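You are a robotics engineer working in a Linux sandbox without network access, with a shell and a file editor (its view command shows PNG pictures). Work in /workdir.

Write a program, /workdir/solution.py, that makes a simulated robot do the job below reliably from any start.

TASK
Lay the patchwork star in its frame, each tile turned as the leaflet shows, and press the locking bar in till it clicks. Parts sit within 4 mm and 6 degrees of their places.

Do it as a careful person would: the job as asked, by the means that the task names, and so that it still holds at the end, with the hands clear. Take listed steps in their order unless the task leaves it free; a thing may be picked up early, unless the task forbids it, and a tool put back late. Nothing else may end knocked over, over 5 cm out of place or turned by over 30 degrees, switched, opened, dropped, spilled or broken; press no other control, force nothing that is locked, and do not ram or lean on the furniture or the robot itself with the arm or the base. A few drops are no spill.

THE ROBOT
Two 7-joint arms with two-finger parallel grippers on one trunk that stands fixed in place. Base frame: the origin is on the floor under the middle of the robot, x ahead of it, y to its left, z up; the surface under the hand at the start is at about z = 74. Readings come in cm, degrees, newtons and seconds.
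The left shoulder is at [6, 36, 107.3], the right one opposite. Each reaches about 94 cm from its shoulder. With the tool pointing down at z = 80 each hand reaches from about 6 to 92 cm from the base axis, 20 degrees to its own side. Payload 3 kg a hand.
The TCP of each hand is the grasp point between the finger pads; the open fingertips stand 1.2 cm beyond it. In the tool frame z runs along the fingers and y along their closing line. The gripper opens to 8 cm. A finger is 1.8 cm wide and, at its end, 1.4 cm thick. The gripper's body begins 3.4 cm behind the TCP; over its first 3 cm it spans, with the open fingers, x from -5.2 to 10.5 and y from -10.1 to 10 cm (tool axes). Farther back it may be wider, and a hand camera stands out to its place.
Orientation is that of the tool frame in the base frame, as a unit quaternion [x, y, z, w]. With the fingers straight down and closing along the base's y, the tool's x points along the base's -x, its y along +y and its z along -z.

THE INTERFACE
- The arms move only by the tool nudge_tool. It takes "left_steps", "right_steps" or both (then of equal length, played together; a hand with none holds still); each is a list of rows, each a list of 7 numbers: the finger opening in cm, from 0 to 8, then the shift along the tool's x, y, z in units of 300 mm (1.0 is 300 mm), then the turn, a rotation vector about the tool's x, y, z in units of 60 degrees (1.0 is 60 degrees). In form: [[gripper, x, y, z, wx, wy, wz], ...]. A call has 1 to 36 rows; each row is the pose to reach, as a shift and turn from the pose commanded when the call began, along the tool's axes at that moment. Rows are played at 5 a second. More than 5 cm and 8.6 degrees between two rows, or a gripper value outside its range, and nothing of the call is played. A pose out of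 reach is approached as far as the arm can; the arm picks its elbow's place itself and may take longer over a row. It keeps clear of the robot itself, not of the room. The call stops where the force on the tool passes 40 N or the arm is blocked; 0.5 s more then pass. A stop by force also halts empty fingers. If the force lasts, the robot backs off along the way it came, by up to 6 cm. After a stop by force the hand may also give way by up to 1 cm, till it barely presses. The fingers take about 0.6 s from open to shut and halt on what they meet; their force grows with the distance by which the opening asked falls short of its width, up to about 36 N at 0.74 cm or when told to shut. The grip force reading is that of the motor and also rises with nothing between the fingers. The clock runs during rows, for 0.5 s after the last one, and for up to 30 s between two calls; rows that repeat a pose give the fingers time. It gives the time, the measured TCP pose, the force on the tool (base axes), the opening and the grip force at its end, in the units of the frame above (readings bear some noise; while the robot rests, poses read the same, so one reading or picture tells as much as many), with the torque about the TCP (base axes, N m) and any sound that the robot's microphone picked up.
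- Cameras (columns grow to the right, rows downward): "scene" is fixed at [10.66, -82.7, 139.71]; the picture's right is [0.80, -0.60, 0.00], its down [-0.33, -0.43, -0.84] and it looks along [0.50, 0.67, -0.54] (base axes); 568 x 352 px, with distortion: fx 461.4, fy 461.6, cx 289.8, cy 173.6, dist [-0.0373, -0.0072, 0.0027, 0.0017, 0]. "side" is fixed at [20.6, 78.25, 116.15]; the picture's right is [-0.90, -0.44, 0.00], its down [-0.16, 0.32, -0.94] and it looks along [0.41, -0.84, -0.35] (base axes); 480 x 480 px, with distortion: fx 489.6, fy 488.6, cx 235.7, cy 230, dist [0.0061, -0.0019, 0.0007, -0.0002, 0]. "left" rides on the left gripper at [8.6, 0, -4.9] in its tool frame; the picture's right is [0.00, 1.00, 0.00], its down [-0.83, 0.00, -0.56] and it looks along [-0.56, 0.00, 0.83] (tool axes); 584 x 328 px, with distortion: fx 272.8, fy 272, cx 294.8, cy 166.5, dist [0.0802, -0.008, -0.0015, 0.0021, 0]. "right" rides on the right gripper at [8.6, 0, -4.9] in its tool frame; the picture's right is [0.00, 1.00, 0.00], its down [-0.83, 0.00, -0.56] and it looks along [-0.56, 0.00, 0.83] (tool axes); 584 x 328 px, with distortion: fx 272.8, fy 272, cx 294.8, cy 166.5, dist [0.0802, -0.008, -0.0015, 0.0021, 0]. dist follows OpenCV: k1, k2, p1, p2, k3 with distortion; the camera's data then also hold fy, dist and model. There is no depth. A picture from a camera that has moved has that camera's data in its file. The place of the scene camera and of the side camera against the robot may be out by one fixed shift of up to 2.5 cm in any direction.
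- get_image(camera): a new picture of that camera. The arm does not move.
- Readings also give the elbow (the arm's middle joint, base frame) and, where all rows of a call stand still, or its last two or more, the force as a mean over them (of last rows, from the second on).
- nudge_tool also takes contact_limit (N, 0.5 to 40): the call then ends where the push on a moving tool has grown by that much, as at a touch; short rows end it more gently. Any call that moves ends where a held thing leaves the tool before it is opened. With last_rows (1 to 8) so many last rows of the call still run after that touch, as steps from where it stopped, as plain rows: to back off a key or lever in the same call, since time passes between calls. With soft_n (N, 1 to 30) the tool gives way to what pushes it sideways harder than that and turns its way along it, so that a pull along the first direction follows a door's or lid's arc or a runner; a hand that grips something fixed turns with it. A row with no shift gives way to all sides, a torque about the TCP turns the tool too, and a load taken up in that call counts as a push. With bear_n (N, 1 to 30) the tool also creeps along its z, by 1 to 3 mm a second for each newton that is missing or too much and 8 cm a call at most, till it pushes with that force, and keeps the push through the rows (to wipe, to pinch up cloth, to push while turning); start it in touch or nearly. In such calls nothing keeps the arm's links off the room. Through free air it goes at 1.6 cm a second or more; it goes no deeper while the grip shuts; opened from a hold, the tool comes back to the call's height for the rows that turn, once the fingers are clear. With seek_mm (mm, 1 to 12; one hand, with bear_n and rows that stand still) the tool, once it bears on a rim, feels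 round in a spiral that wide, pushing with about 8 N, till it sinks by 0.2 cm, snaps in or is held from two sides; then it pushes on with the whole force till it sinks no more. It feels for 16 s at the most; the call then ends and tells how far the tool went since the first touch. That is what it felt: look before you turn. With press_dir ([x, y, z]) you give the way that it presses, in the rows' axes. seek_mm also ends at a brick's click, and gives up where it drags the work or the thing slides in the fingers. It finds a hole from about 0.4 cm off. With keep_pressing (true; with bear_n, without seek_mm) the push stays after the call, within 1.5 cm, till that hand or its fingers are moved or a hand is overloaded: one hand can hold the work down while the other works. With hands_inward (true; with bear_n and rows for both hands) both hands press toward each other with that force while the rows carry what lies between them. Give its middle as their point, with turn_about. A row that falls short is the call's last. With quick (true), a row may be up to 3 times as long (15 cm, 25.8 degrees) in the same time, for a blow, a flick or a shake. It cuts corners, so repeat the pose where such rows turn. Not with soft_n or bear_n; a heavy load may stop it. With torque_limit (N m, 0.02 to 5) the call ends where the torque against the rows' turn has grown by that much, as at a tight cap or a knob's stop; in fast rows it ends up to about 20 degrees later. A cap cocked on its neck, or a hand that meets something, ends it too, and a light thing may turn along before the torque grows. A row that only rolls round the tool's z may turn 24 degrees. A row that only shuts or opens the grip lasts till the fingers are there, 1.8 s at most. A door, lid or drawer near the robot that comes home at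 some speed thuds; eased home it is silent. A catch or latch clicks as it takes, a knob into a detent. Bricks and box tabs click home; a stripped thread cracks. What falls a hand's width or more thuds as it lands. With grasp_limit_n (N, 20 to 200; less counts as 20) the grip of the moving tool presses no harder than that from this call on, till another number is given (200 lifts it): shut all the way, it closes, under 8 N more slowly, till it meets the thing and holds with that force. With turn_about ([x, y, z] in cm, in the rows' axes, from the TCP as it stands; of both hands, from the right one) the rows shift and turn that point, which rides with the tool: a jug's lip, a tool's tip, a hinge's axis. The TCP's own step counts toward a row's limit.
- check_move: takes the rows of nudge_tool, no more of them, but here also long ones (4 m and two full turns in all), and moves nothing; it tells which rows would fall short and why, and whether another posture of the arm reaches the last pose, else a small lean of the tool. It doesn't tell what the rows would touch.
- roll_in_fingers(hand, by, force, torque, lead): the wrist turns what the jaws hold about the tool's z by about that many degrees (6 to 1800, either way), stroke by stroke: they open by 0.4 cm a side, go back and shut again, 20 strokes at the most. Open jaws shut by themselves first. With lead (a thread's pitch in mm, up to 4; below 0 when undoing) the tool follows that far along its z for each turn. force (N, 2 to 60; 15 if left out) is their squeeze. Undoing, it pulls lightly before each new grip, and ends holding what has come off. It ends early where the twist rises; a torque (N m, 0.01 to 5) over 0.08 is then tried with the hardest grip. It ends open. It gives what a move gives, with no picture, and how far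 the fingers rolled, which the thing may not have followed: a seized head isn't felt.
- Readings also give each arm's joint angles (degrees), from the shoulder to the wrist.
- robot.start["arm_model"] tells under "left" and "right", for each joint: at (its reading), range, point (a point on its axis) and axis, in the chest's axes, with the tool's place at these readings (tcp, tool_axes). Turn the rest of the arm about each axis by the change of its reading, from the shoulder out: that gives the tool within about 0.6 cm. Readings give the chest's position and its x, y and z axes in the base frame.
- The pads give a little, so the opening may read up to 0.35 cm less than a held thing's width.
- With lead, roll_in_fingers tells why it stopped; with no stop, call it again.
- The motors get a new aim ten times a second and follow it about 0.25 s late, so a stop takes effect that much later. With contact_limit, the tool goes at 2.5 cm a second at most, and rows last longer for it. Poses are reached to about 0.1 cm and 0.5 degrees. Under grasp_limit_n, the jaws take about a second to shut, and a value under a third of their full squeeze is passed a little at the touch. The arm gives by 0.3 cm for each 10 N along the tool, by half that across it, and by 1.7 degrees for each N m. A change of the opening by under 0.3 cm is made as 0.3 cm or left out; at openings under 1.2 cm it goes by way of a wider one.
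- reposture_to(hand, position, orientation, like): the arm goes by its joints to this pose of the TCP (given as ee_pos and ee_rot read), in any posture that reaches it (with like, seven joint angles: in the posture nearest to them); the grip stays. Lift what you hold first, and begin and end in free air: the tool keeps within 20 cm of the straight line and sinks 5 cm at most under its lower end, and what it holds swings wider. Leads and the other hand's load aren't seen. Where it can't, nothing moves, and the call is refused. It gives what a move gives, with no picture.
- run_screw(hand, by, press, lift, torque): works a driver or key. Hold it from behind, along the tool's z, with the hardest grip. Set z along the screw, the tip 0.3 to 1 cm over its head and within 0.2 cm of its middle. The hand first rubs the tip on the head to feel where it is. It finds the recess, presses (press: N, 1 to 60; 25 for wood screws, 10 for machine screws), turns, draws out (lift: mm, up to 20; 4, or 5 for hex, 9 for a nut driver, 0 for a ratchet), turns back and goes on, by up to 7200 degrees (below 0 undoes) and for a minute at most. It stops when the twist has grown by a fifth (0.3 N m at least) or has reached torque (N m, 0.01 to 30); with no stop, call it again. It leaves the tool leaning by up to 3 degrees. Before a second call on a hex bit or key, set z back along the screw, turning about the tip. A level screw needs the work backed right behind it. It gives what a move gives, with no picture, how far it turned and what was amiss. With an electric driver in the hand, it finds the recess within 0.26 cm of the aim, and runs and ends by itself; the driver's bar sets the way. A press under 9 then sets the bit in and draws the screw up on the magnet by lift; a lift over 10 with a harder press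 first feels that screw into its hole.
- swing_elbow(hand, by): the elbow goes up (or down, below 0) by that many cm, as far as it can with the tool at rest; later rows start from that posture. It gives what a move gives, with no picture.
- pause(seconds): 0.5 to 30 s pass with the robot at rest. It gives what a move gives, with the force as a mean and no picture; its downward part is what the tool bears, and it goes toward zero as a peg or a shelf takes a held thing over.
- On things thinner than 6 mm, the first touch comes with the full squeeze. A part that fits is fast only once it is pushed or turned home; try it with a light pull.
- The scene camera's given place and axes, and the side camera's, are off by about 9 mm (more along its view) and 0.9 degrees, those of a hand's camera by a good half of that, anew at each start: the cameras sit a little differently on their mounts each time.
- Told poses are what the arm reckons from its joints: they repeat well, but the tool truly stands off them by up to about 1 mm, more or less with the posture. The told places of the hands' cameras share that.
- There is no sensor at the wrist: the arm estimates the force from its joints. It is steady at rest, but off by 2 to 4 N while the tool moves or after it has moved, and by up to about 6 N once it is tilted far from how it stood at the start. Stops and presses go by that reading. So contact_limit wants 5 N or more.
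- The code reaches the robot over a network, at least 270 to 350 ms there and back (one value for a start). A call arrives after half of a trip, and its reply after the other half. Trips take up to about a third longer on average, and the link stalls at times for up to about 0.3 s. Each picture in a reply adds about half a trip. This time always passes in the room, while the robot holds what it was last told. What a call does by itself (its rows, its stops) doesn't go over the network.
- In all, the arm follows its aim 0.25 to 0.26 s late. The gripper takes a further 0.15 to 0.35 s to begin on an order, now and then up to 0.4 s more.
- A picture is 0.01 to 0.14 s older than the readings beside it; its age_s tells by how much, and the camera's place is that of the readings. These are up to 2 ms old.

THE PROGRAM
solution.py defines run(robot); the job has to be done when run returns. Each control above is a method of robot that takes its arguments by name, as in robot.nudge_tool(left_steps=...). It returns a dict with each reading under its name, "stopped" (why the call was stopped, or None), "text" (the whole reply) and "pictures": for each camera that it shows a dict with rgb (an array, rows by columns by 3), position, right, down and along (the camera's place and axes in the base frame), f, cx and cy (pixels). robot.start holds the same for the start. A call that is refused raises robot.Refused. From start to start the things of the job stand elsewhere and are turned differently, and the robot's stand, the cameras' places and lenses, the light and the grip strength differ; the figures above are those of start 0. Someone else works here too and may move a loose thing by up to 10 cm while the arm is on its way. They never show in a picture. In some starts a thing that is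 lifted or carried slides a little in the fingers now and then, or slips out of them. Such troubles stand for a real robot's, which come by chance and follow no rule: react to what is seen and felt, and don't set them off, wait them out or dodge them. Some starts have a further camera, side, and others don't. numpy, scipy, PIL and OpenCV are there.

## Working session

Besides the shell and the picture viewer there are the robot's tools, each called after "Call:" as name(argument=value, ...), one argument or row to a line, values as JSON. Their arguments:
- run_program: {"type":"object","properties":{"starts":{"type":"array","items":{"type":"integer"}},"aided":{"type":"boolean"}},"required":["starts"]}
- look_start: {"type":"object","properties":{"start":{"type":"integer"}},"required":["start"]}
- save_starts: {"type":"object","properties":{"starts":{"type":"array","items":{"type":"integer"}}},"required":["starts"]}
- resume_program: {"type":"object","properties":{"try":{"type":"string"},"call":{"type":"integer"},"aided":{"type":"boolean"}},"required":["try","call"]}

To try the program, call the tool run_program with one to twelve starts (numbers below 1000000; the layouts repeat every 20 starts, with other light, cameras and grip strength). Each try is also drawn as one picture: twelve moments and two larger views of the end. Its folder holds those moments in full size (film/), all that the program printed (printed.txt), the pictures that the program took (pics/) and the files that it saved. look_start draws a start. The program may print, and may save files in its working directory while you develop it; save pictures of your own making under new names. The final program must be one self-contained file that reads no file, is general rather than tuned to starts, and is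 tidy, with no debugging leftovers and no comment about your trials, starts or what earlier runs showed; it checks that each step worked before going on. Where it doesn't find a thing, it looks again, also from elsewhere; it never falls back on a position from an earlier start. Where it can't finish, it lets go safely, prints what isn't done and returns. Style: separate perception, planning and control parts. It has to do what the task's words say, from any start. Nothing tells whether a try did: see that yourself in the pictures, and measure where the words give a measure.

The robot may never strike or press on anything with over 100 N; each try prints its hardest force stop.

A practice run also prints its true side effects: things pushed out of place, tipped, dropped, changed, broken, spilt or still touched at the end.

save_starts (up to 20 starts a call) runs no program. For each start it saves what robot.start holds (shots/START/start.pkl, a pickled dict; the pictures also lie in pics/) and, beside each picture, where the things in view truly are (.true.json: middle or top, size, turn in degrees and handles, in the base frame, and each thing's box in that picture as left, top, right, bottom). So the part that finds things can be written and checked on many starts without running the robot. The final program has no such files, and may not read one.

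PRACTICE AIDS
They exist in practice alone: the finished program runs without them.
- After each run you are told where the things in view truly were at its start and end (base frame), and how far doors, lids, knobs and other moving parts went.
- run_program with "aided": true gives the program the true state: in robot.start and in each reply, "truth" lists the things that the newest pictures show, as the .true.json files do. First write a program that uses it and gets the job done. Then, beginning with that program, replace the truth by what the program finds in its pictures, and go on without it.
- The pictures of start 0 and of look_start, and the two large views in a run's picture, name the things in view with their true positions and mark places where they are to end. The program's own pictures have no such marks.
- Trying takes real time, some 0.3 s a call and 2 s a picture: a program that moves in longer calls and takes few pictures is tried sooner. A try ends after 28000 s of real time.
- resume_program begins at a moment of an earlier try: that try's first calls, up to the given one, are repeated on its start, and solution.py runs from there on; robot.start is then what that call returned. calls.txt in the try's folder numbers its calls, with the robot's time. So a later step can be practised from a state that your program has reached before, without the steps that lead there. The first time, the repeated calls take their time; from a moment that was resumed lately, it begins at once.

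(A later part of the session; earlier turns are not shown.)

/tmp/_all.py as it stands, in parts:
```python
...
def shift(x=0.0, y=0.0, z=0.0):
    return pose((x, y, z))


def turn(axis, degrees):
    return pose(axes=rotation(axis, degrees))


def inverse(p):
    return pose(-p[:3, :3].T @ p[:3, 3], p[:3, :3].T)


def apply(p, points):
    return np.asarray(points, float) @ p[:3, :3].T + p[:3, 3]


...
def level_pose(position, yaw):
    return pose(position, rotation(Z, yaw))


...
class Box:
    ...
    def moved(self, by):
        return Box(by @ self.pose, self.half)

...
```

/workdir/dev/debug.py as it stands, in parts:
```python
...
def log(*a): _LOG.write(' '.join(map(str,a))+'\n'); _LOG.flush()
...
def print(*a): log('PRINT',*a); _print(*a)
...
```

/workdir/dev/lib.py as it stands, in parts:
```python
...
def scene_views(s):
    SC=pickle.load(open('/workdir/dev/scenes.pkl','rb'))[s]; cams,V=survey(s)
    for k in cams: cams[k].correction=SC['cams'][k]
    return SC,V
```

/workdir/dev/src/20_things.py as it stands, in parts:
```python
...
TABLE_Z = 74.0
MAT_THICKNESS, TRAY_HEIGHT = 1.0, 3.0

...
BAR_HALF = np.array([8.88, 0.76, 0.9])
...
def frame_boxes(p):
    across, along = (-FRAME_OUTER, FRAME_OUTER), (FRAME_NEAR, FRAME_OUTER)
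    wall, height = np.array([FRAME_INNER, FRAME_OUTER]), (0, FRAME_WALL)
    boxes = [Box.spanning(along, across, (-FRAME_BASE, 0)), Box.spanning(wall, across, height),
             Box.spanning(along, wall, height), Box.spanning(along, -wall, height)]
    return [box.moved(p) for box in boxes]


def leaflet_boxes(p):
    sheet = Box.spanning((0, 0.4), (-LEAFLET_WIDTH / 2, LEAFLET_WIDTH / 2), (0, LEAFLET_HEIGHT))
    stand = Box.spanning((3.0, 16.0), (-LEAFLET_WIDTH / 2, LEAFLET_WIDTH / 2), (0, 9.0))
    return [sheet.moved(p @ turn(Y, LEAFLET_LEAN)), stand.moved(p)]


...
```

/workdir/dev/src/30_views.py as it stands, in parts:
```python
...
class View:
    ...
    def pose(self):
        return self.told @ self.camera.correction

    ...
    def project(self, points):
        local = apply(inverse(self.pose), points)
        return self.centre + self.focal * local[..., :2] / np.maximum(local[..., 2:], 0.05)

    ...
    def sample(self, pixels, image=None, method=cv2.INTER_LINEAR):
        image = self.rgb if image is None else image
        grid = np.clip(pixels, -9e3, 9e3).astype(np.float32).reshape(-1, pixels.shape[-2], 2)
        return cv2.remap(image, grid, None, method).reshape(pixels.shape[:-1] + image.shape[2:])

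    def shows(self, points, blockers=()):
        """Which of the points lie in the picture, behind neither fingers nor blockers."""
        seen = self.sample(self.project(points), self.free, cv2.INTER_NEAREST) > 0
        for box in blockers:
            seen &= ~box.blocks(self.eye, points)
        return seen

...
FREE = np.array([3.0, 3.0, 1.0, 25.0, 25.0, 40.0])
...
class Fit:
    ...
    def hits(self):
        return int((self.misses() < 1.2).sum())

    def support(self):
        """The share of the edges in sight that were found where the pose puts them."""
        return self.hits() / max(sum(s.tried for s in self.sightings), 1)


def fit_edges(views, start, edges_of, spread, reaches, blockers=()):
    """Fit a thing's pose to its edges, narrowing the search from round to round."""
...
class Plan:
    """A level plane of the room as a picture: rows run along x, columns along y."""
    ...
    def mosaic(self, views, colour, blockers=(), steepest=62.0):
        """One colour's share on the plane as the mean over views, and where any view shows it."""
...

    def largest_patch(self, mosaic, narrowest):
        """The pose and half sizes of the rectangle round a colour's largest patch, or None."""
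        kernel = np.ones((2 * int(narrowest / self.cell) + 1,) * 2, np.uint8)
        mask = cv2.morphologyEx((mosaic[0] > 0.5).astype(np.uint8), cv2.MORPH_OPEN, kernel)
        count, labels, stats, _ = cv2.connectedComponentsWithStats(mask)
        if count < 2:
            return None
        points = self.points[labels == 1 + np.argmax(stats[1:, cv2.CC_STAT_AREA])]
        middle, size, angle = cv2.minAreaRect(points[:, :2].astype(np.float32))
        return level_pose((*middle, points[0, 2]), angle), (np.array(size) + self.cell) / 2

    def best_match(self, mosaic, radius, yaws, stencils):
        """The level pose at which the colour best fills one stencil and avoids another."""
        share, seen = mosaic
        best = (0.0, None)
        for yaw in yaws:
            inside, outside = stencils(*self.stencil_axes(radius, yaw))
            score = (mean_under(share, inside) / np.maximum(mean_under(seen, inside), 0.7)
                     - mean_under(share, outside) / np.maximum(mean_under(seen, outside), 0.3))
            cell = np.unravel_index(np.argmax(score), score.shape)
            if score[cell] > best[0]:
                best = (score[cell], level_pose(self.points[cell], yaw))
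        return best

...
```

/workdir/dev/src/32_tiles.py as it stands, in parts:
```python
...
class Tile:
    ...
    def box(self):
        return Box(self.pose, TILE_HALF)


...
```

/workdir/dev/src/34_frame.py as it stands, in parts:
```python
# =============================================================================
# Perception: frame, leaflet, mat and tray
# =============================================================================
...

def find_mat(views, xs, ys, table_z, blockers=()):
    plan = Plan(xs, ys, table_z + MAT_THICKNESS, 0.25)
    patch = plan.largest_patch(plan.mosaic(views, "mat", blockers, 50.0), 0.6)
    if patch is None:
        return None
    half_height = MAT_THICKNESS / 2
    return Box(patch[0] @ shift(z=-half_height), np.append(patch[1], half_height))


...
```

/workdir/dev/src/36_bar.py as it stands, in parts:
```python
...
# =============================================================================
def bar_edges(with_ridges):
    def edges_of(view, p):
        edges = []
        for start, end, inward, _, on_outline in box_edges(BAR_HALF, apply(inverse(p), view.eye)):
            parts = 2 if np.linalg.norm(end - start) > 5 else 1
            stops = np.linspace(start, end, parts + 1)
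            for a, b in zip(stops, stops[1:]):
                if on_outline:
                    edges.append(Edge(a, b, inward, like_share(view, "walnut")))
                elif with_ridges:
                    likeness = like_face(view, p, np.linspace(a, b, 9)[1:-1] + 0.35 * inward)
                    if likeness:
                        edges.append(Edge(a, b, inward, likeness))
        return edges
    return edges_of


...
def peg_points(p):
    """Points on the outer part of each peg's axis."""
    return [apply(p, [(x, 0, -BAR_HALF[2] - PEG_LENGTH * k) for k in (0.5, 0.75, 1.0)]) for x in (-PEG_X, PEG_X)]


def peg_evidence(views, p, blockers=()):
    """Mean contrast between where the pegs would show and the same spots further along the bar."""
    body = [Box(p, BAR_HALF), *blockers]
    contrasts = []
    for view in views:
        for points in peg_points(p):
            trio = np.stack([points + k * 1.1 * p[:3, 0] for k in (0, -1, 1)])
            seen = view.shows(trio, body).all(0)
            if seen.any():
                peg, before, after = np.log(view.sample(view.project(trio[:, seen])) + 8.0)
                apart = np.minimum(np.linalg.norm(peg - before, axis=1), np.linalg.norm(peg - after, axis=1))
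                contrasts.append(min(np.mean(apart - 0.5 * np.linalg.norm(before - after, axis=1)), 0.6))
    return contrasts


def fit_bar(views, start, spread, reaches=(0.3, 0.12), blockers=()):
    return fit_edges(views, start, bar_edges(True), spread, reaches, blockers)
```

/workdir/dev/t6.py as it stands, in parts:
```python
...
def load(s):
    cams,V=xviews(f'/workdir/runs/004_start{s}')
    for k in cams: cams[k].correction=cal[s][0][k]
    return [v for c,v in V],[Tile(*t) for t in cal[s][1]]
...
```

View /workdir/view/sheet.png

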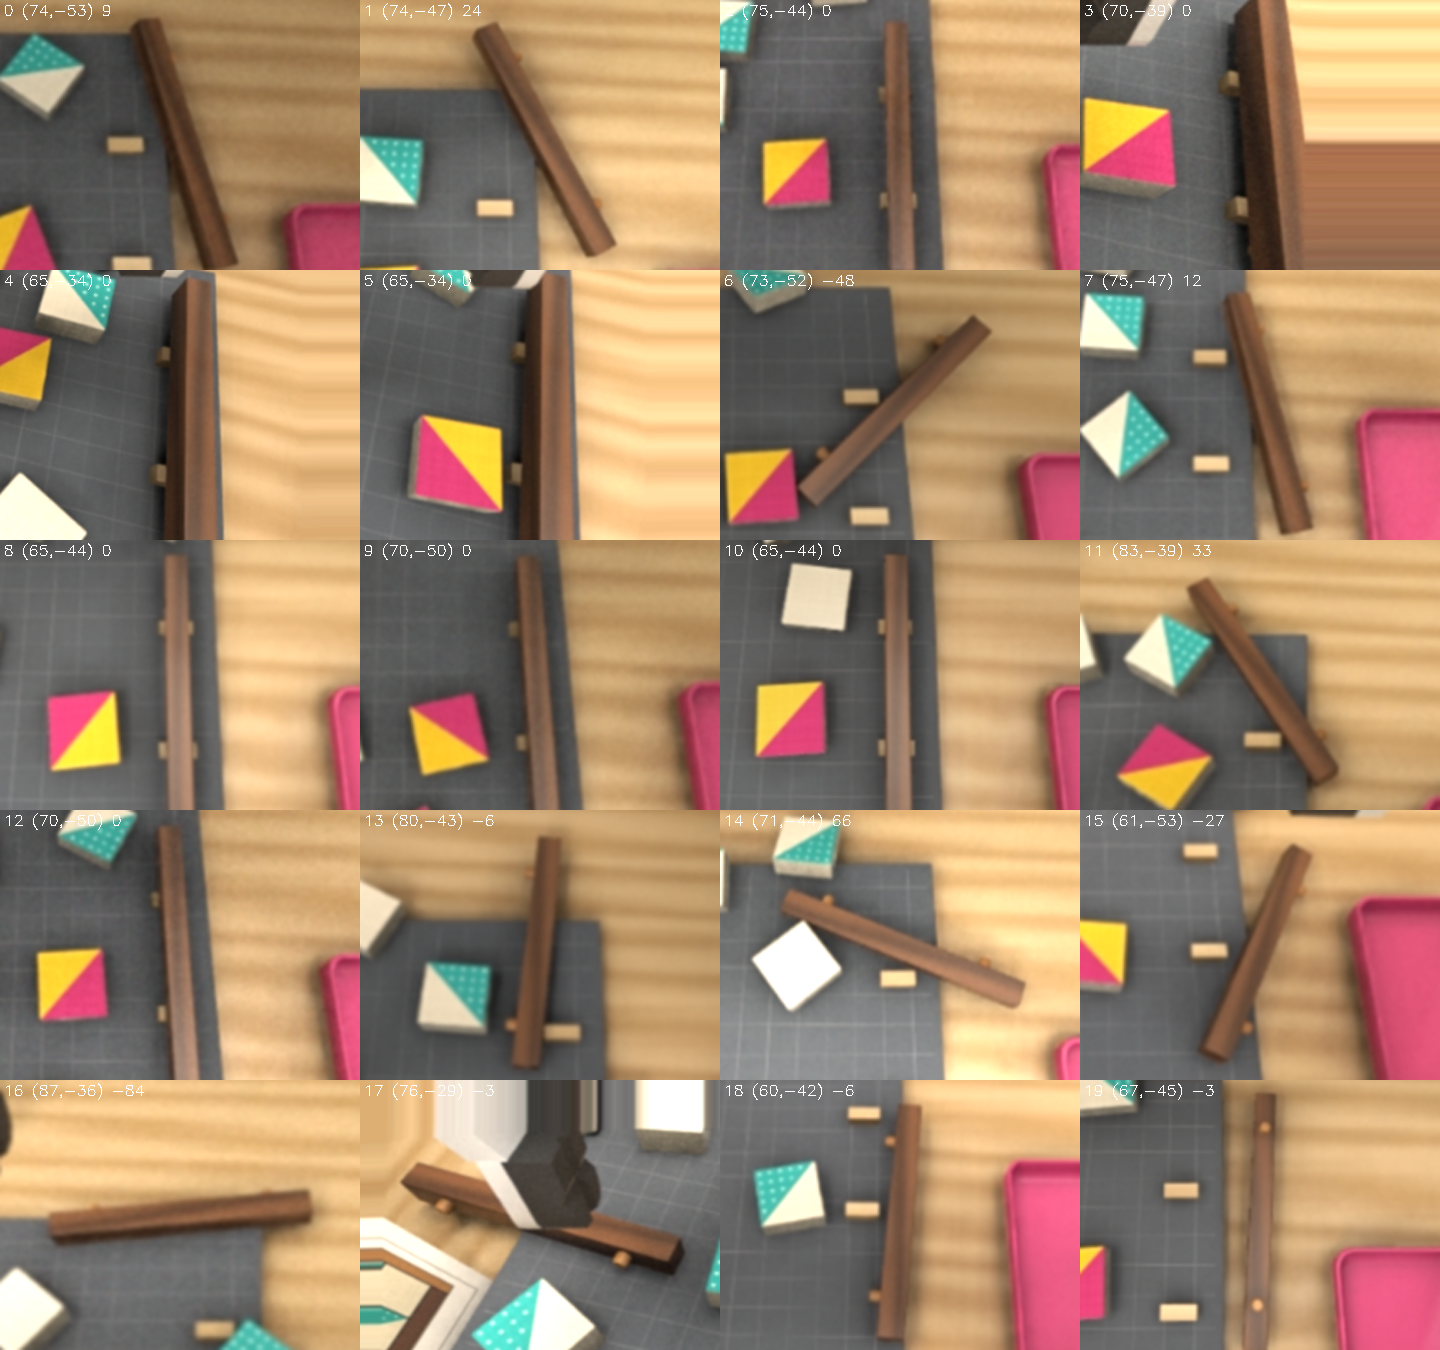

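```bash
cd /workdir/dev; cat > ed.py <<'E'
def sub(f,a,b,n=1):
    f='/workdir/dev/src/'+f; s=open(f).read(); assert s.count(a)>=1,(f,a); open(f,'w').write(s.replace(a,b) if n==0 else s.replace(a,b,n))
def cut(f,a,b,new):
    """replace from marker a up to (not including) marker b (None: the end)"""
    f='/workdir/dev/src/'+f; s=open(f).read(); i=s.index(a); j=len(s) if b is None else s.index(b,i+1); open(f,'w').write(s[:i]+new+s[j:])
def add(f,new):
    f='/workdir/dev/src/'+f; s=open(f).read().rstrip('\n'); open(f,'w').write(s+'\n\n\n'+new.strip('\n')+'\n\n\n')
E
python3 - <<'E'
from ed import *
cut('30_views.py','    def largest_patch','    def best_match','''    def patches(self, share, narrowest):
        """The pose and half sizes of the rectangle round each patch of a colour, the largest first."""
        kernel = np.ones((2 * int(narrowest / self.cell) + 1,) * 2, np.uint8)
        mask = cv2.morphologyEx((share > 0.5).astype(np.uint8), cv2.MORPH_OPEN, kernel)
        _, labels, stats, _ = cv2.connectedComponentsWithStats(mask)
        for label in 1 + np.argsort(-stats[1:, cv2.CC_STAT_AREA]):
            points = self.points[labels == label]
            middle, size, angle = cv2.minAreaRect(points[:, :2].astype(np.float32))
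            yield level_pose((*middle, points[0, 2]), angle), (np.array(size) + self.cell) / 2

''')
cut('34_frame.py','def find_mat',None,'''def upright_box(patch, height, margin=0.0):
    """The box of a given height whose top is a patch."""
    return Box(patch[0] @ shift(z=-height / 2), np.append(patch[1] + margin, height / 2))


def find_mat(views, xs, ys, table_z, blockers=()):
    plan = Plan(xs, ys, table_z + MAT_THICKNESS, 0.25)
    patch = next(plan.patches(plan.mosaic(views, "mat", blockers, 50.0)[0], 0.6), None)
    return patch and upright_box(patch, MAT_THICKNESS)


def find_tray(views, xs, ys, table_z, blockers=()):
    plan = Plan(xs, ys, table_z + TRAY_HEIGHT / 2, 0.5)
    patch = next(plan.patches(plan.mosaic(views, "magenta", blockers)[0], 2.5), None)
    return patch and upright_box(patch, TRAY_HEIGHT, 1.2).moved(shift(z=TRAY_HEIGHT / 2))


def find_rests(views, mat, known):
    """The small blocks on the mat that are none of the known things: the bar's rests."""
    corners = mat.corners()
    xs, ys, zs = np.stack([corners.min(0), corners.max(0)], axis=1)
    plan = Plan(xs, ys, zs[1] + REST_HEIGHT, 0.2)
    grey, seen = plan.mosaic(views, "mat", [Box(box.pose, box.half + 0.3) for box in known], 45.0)
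    on_mat = (abs(apply(inverse(mat.pose), plan.points)) < mat.half - 0.6)[..., :2].all(-1)
    return [upright_box(patch, REST_HEIGHT, 0.1) for patch in plan.patches((1 - grey) * seen * on_mat, 0.3)
            if 0.25 < patch[1].prod() < 2.0]


''')
sub('20_things.py','MAT_THICKNESS, TRAY_HEIGHT = 1.0, 3.0','MAT_THICKNESS, TRAY_HEIGHT, REST_HEIGHT = 1.0, 3.0, 0.8')
sub('34_frame.py','frame, leaflet, mat and tray','frame, leaflet, mat, tray and rests')
cut('36_bar.py','def peg_evidence',None,'''def peg_evidence(views, p, blockers=()):
    """How much the spots where the pegs would show differ from the same spots further along the bar."""
    body = [Box(p, BAR_HALF), *blockers]
    contrasts = [UNSEEN_PEGS]
    for view in views:
        for points in peg_points(p):
            trio = np.stack([points + k * 1.1 * p[:3, 0] for k in (0, -1, 1)])
            seen = view.shows(trio, body).all(0)
            if seen.any():
                peg, before, after = np.log(view.sample(view.project(trio[:, seen])) + 8.0)
                apart = np.minimum(np.linalg.norm(peg - before, axis=1), np.linalg.norm(peg - after, axis=1))
                contrasts.append(min(np.mean(apart - 0.5 * np.linalg.norm(before - after, axis=1)), 0.6))
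    return np.mean(contrasts)


def fit_bar(views, start, spread, reaches=(0.3, 0.12), blockers=()):
    return fit_edges(views, start, bar_edges(True), spread, reaches, blockers)


def locate_bar(views, rough, blockers=()):
    """The bar's pose from several views: its outline, then its roll, then the side with the pegs."""
    outline = bar_edges(False)
    coarse = fit_edges(views, rough, outline, np.array([1, 1, 1, 8, 8, 8.0]), (1.0, 0.6), blockers).pose
    rolled = [fit_edges(views, coarse @ turn(X, roll), outline, FREE, (0.5, 0.3), blockers).pose
              for roll in range(0, 180, 30)]
    best = max((fit_bar(views, p, FREE, blockers=blockers) for p in rolled), key=Fit.hits)
    if best.support() < 0.5 or best.hits() < 20:
        return None
    sides = [best.pose @ turn(X, roll) for roll in (0, 90, 180, 270)]
    return fit_bar(views, max(sides, key=lambda p: peg_evidence(views, p, blockers)), FREE, blockers=blockers).pose


''')
sub('36_bar.py','def bar_edges','UNSEEN_PEGS = 0.15   # the evidence for pegs on a side that no view shows\n\n\ndef bar_edges')
E
cat > t16.py <<'E'
from lib import *
ims=[]
for s in range(20):
    SC,V=scene_views(s); b=SC['bar']; T=[Tile(*t) if not hasattr(t,'kind') else t for t in SC['tiles']]; B=[t.box() for t in T]+leaflet_boxes(SC['leaflet'])
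    t0=time.time(); BV=[v for v in V if v.shows(apply(b,[(k,0,0) for k in range(-8,9)]),B).mean()>.5]
    p=locate_bar(BV,b,B); t1=time.time()
    mat=SC['mat'] if hasattr(SC['mat'],'pose') else Box(*SC['mat'])
    R=find_rests(V,mat,B+frame_boxes(SC['frame'])+[Box(b if p is None else p,BAR_HALF+[0,.2,.2])])
    print(s,len(BV),None if p is None else (p[:3,3],p[:3,2],np.array([peg_evidence(BV,p@turn(X,a),B) for a in (0,90,180,270)])),'%.1f %.1f'%(t1-t0,time.time()-t1),[(np.round(apply(inverse(SC['frame']),r.pose[:3,3])[:2],1).tolist(),np.round(r.half[:2],1).tolist()) for r in R])
E
python3 t16.py
```

```text
0 3 (array([ 73.74, -52.82,  75.65]), array([-0.24,  0.95,  0.22]), array([ 0.15, -0.01,  0.04,  0.04])) 3.9 9.5 [([6.0, -39.9], [1.6, 1.0]), ([-2.0, -39.9], [1.6, 0.8]), ([14.6, -30.4], [3.3, 0.4]), ([14.6, -37.6], [2.9, 0.4])]
1 4 (array([ 73.62, -47.51,  75.69]), array([-0.45,  0.88,  0.15]), array([ 0.23, -0.03, -0.02,  0.02])) 4.9 8.3 [([-2.1, -39.9], [1.7, 0.8]), ([5.9, -40.1], [0.8, 1.5])]
2 5 (array([ 74.18, -44.09,  76.85]), array([0.  , 0.02, 1.  ]), array([ 0.15, -0.02, -0.01,  0.02])) 6.1 8.6 []
3 7 (array([ 69.2 , -38.92,  76.71]), array([-0.  ,  0.04,  1.  ]), array([ 0.15, -0.11,  0.01,  0.04])) 9.4 8.0 []
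4 8 (array([ 64.27, -33.89,  76.78]), array([-0.  ,  0.02,  1.  ]), array([ 0.15, -0.03,  0.  ,  0.  ])) 7.3 6.8 [([14.8, 34.3], [4.8, 0.5]), ([14.8, 21.8], [1.3, 0.5])]
5 8 (array([ 64.43, -34.05,  76.68]), array([0.  , 0.03, 1.  ]), array([ 0.15, -0.03,  0.01,  0.  ])) 7.7 8.0 []
6 4 (array([ 72.69, -51.45,  75.84]), array([-0.73, -0.68, -0.02]), array([0.3 , 0.02, 0.01, 0.15])) 5.1 9.3 [([-2.0, -39.9], [1.5, 0.9]), ([6.0, -40.0], [1.5, 0.9])]
7 5 (array([ 74.51, -47.85,  75.56]), array([-0.23,  0.94,  0.24]), array([ 0.23, -0.19, -0.01,  0.  ])) 6.9 9.5 [([5.9, -40.1], [1.5, 1.1]), ([-2.1, -40.1], [1.5, 0.9])]
8 4 (array([ 64.34, -44.08,  76.79]), array([0.  , 0.01, 1.  ]), array([0.15, 0.01, 0.01, 0.02])) 5.1 7.8 []
9 4 (array([ 69.47, -49.01,  76.69]), array([-0., -0.,  1.]), array([ 0.15, -0.01,  0.02,  0.01])) 5.4 9.3 []
10 4 (array([ 64.43, -43.99,  76.84]), array([ 0.  , -0.01,  1.  ]), array([0.15, 0.  , 0.  , 0.03])) 4.9 7.3 []
11 4 (array([ 83.23, -38.65,  75.78]), array([-0.53,  0.85, -0.03]), array([ 0.14,  0.07, -0.47,  0.03])) 3.9 6.9 [([14.5, 26.4], [4.3, 0.4]), ([5.9, -40.0], [1.0, 1.5]), ([-2.1, -39.9], [1.5, 0.8]), ([14.3, -29.6], [2.1, 0.4])]
12 4 (array([ 69.51, -49.21,  76.79]), array([ 0.02,  0.99, -0.11]), array([ 0.04,  0.15, -0.04,  0.02])) 5.5 8.0 []
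13 5 (array([ 79.79, -42.47,  75.76]), array([-0.09, -1.  , -0.01]), array([ 0.4 , -0.01,  0.33,  0.15])) 6.6 7.8 [([-1.9, -39.9], [0.9, 1.5]), ([6.0, -40.3], [1.3, 1.0])]
14 4 (array([ 70.6 , -44.24,  75.75]), array([-0.92,  0.38, -0.04]), array([0.34, 0.15, 0.02, 0.02])) 5.0 9.1 [([14.7, 38.7], [3.7, 0.4]), ([-2.0, -39.9], [1.7, 0.8]), ([6.0, -40.0], [0.8, 1.6]), ([14.7, 29.8], [2.2, 0.4]), ([14.6, -3.4], [1.0, 0.4])]
15 3 (array([ 60.6 , -52.73,  75.53]), array([0.46, 0.87, 0.15]), array([0.26, 0.15, 0.01, 0.03])) 3.3 7.3 [([6.0, -39.9], [0.9, 1.6]), ([-2.0, -39.9], [1.6, 0.9])]
16 5 (array([ 86.67, -36.39,  75.77]), array([-0.99, -0.11, -0.04]), array([ 0.27,  0.01,  0.02, -0.11])) 4.9 6.6 [([6.0, -39.9], [1.6, 1.0]), ([-1.9, -40.0], [0.9, 1.6])]
17 7 (array([ 75.94, -29.27,  75.76]), array([-0.07, -1.  ,  0.  ]), array([ 0.27, -0.01,  0.03,  0.15])) 7.3 8.1 [([-2.0, -39.8], [0.8, 1.7]), ([6.0, -40.0], [0.8, 1.5])]
18 5 (array([ 59.83, -41.95,  75.8 ]), array([-0.08, -1.  ,  0.01]), array([0.55, 0.01, 0.09, 0.15])) 4.4 7.1 [([6.0, -40.0], [0.8, 1.6]), ([-2.0, -40.1], [1.5, 0.8])]
19 4 (array([ 66.73, -44.78,  74.92]), array([-0.  , -0.03, -1.  ]), array([0.51, 0.07, 0.15, 0.01])) 4.5 6.6 [([6.0, -40.1], [1.6, 0.9]), ([-1.9, -40.0], [0.8, 1.7])]
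```

```bash
cd /workdir/dev; python3 - <<'E'
import pickle,numpy as np
st=pickle.load(open('../shots/0/start.pkl','rb'))
for k in ('left','right'): print(k,st['arm_model'][k]['range'],np.round(st['arm_model'][k]['point'],1).tolist())
E
cat x6.py | head -70; grep -n "snap" -B14 -A3 ../runs/005*/printed.txt | cut -c1-200 | head -60
```

```text
left [[-164.0, 164.0], [-99.0, 99.0], [-164.0, 164.0], [6.0, 174.0], [-164.0, 164.0], [-33.0, 179.0], [-209.0, 119.0]] [[6.0, 36.0, 0.0], [6.0, 36.0, 0.0], [-2.6, 36.6, 30.4], [5.2, 35.2, 32.6], [41.5, 29.7, 18.7], [41.5, 29.7, 18.7], [50.2, 28.4, 8.0]]
right [[-164.0, 164.0], [-99.0, 99.0], [-164.0, 164.0], [6.0, 174.0], [-164.0, 164.0], [-33.0, 179.0], [-209.0, 119.0]] [[6.0, -36.0, 0.0], [6.0, -36.0, 0.0], [5.2, -36.2, 31.6], [12.9, -33.4, 31.8], [46.7, -21.0, 15.9], [46.7, -21.0, 15.9], [54.9, -17.9, 5.2]]
def run(robot):
    robot=_Spy(robot)
    arms={s:Arm(robot,s) for s in('left','right')}
    sg={'left':1,'right':-1}
    def go(a,p): return a.fly(a.reach.line(a.aim,p))
    go(arms['right'],tool_down((45,-45,104)))
    for s,a in arms.items():
        k=sg[s]
        for x,y,l in((52,14,5),(70,16,15),(70,42,15),(52,40,15)):
            go(a,tool_down((x,k*y,104),0,l)); a.look()
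        for roll,lean,d in((0,-20,22),(90,12,19),(0,12,19),(-90,15,19),(-170,20,21)):
            t=np.array([60,k*22,76.8]); p=viewing_pose(t,d,a.reach.heading(t)+k*roll,lean)
            path=a.reach.line(a.aim,p); log(a.reach.allows(p),a.can_follow(path)); a.fly(path); a.look()
        go(a,tool_down((45,k*45,104)))
```

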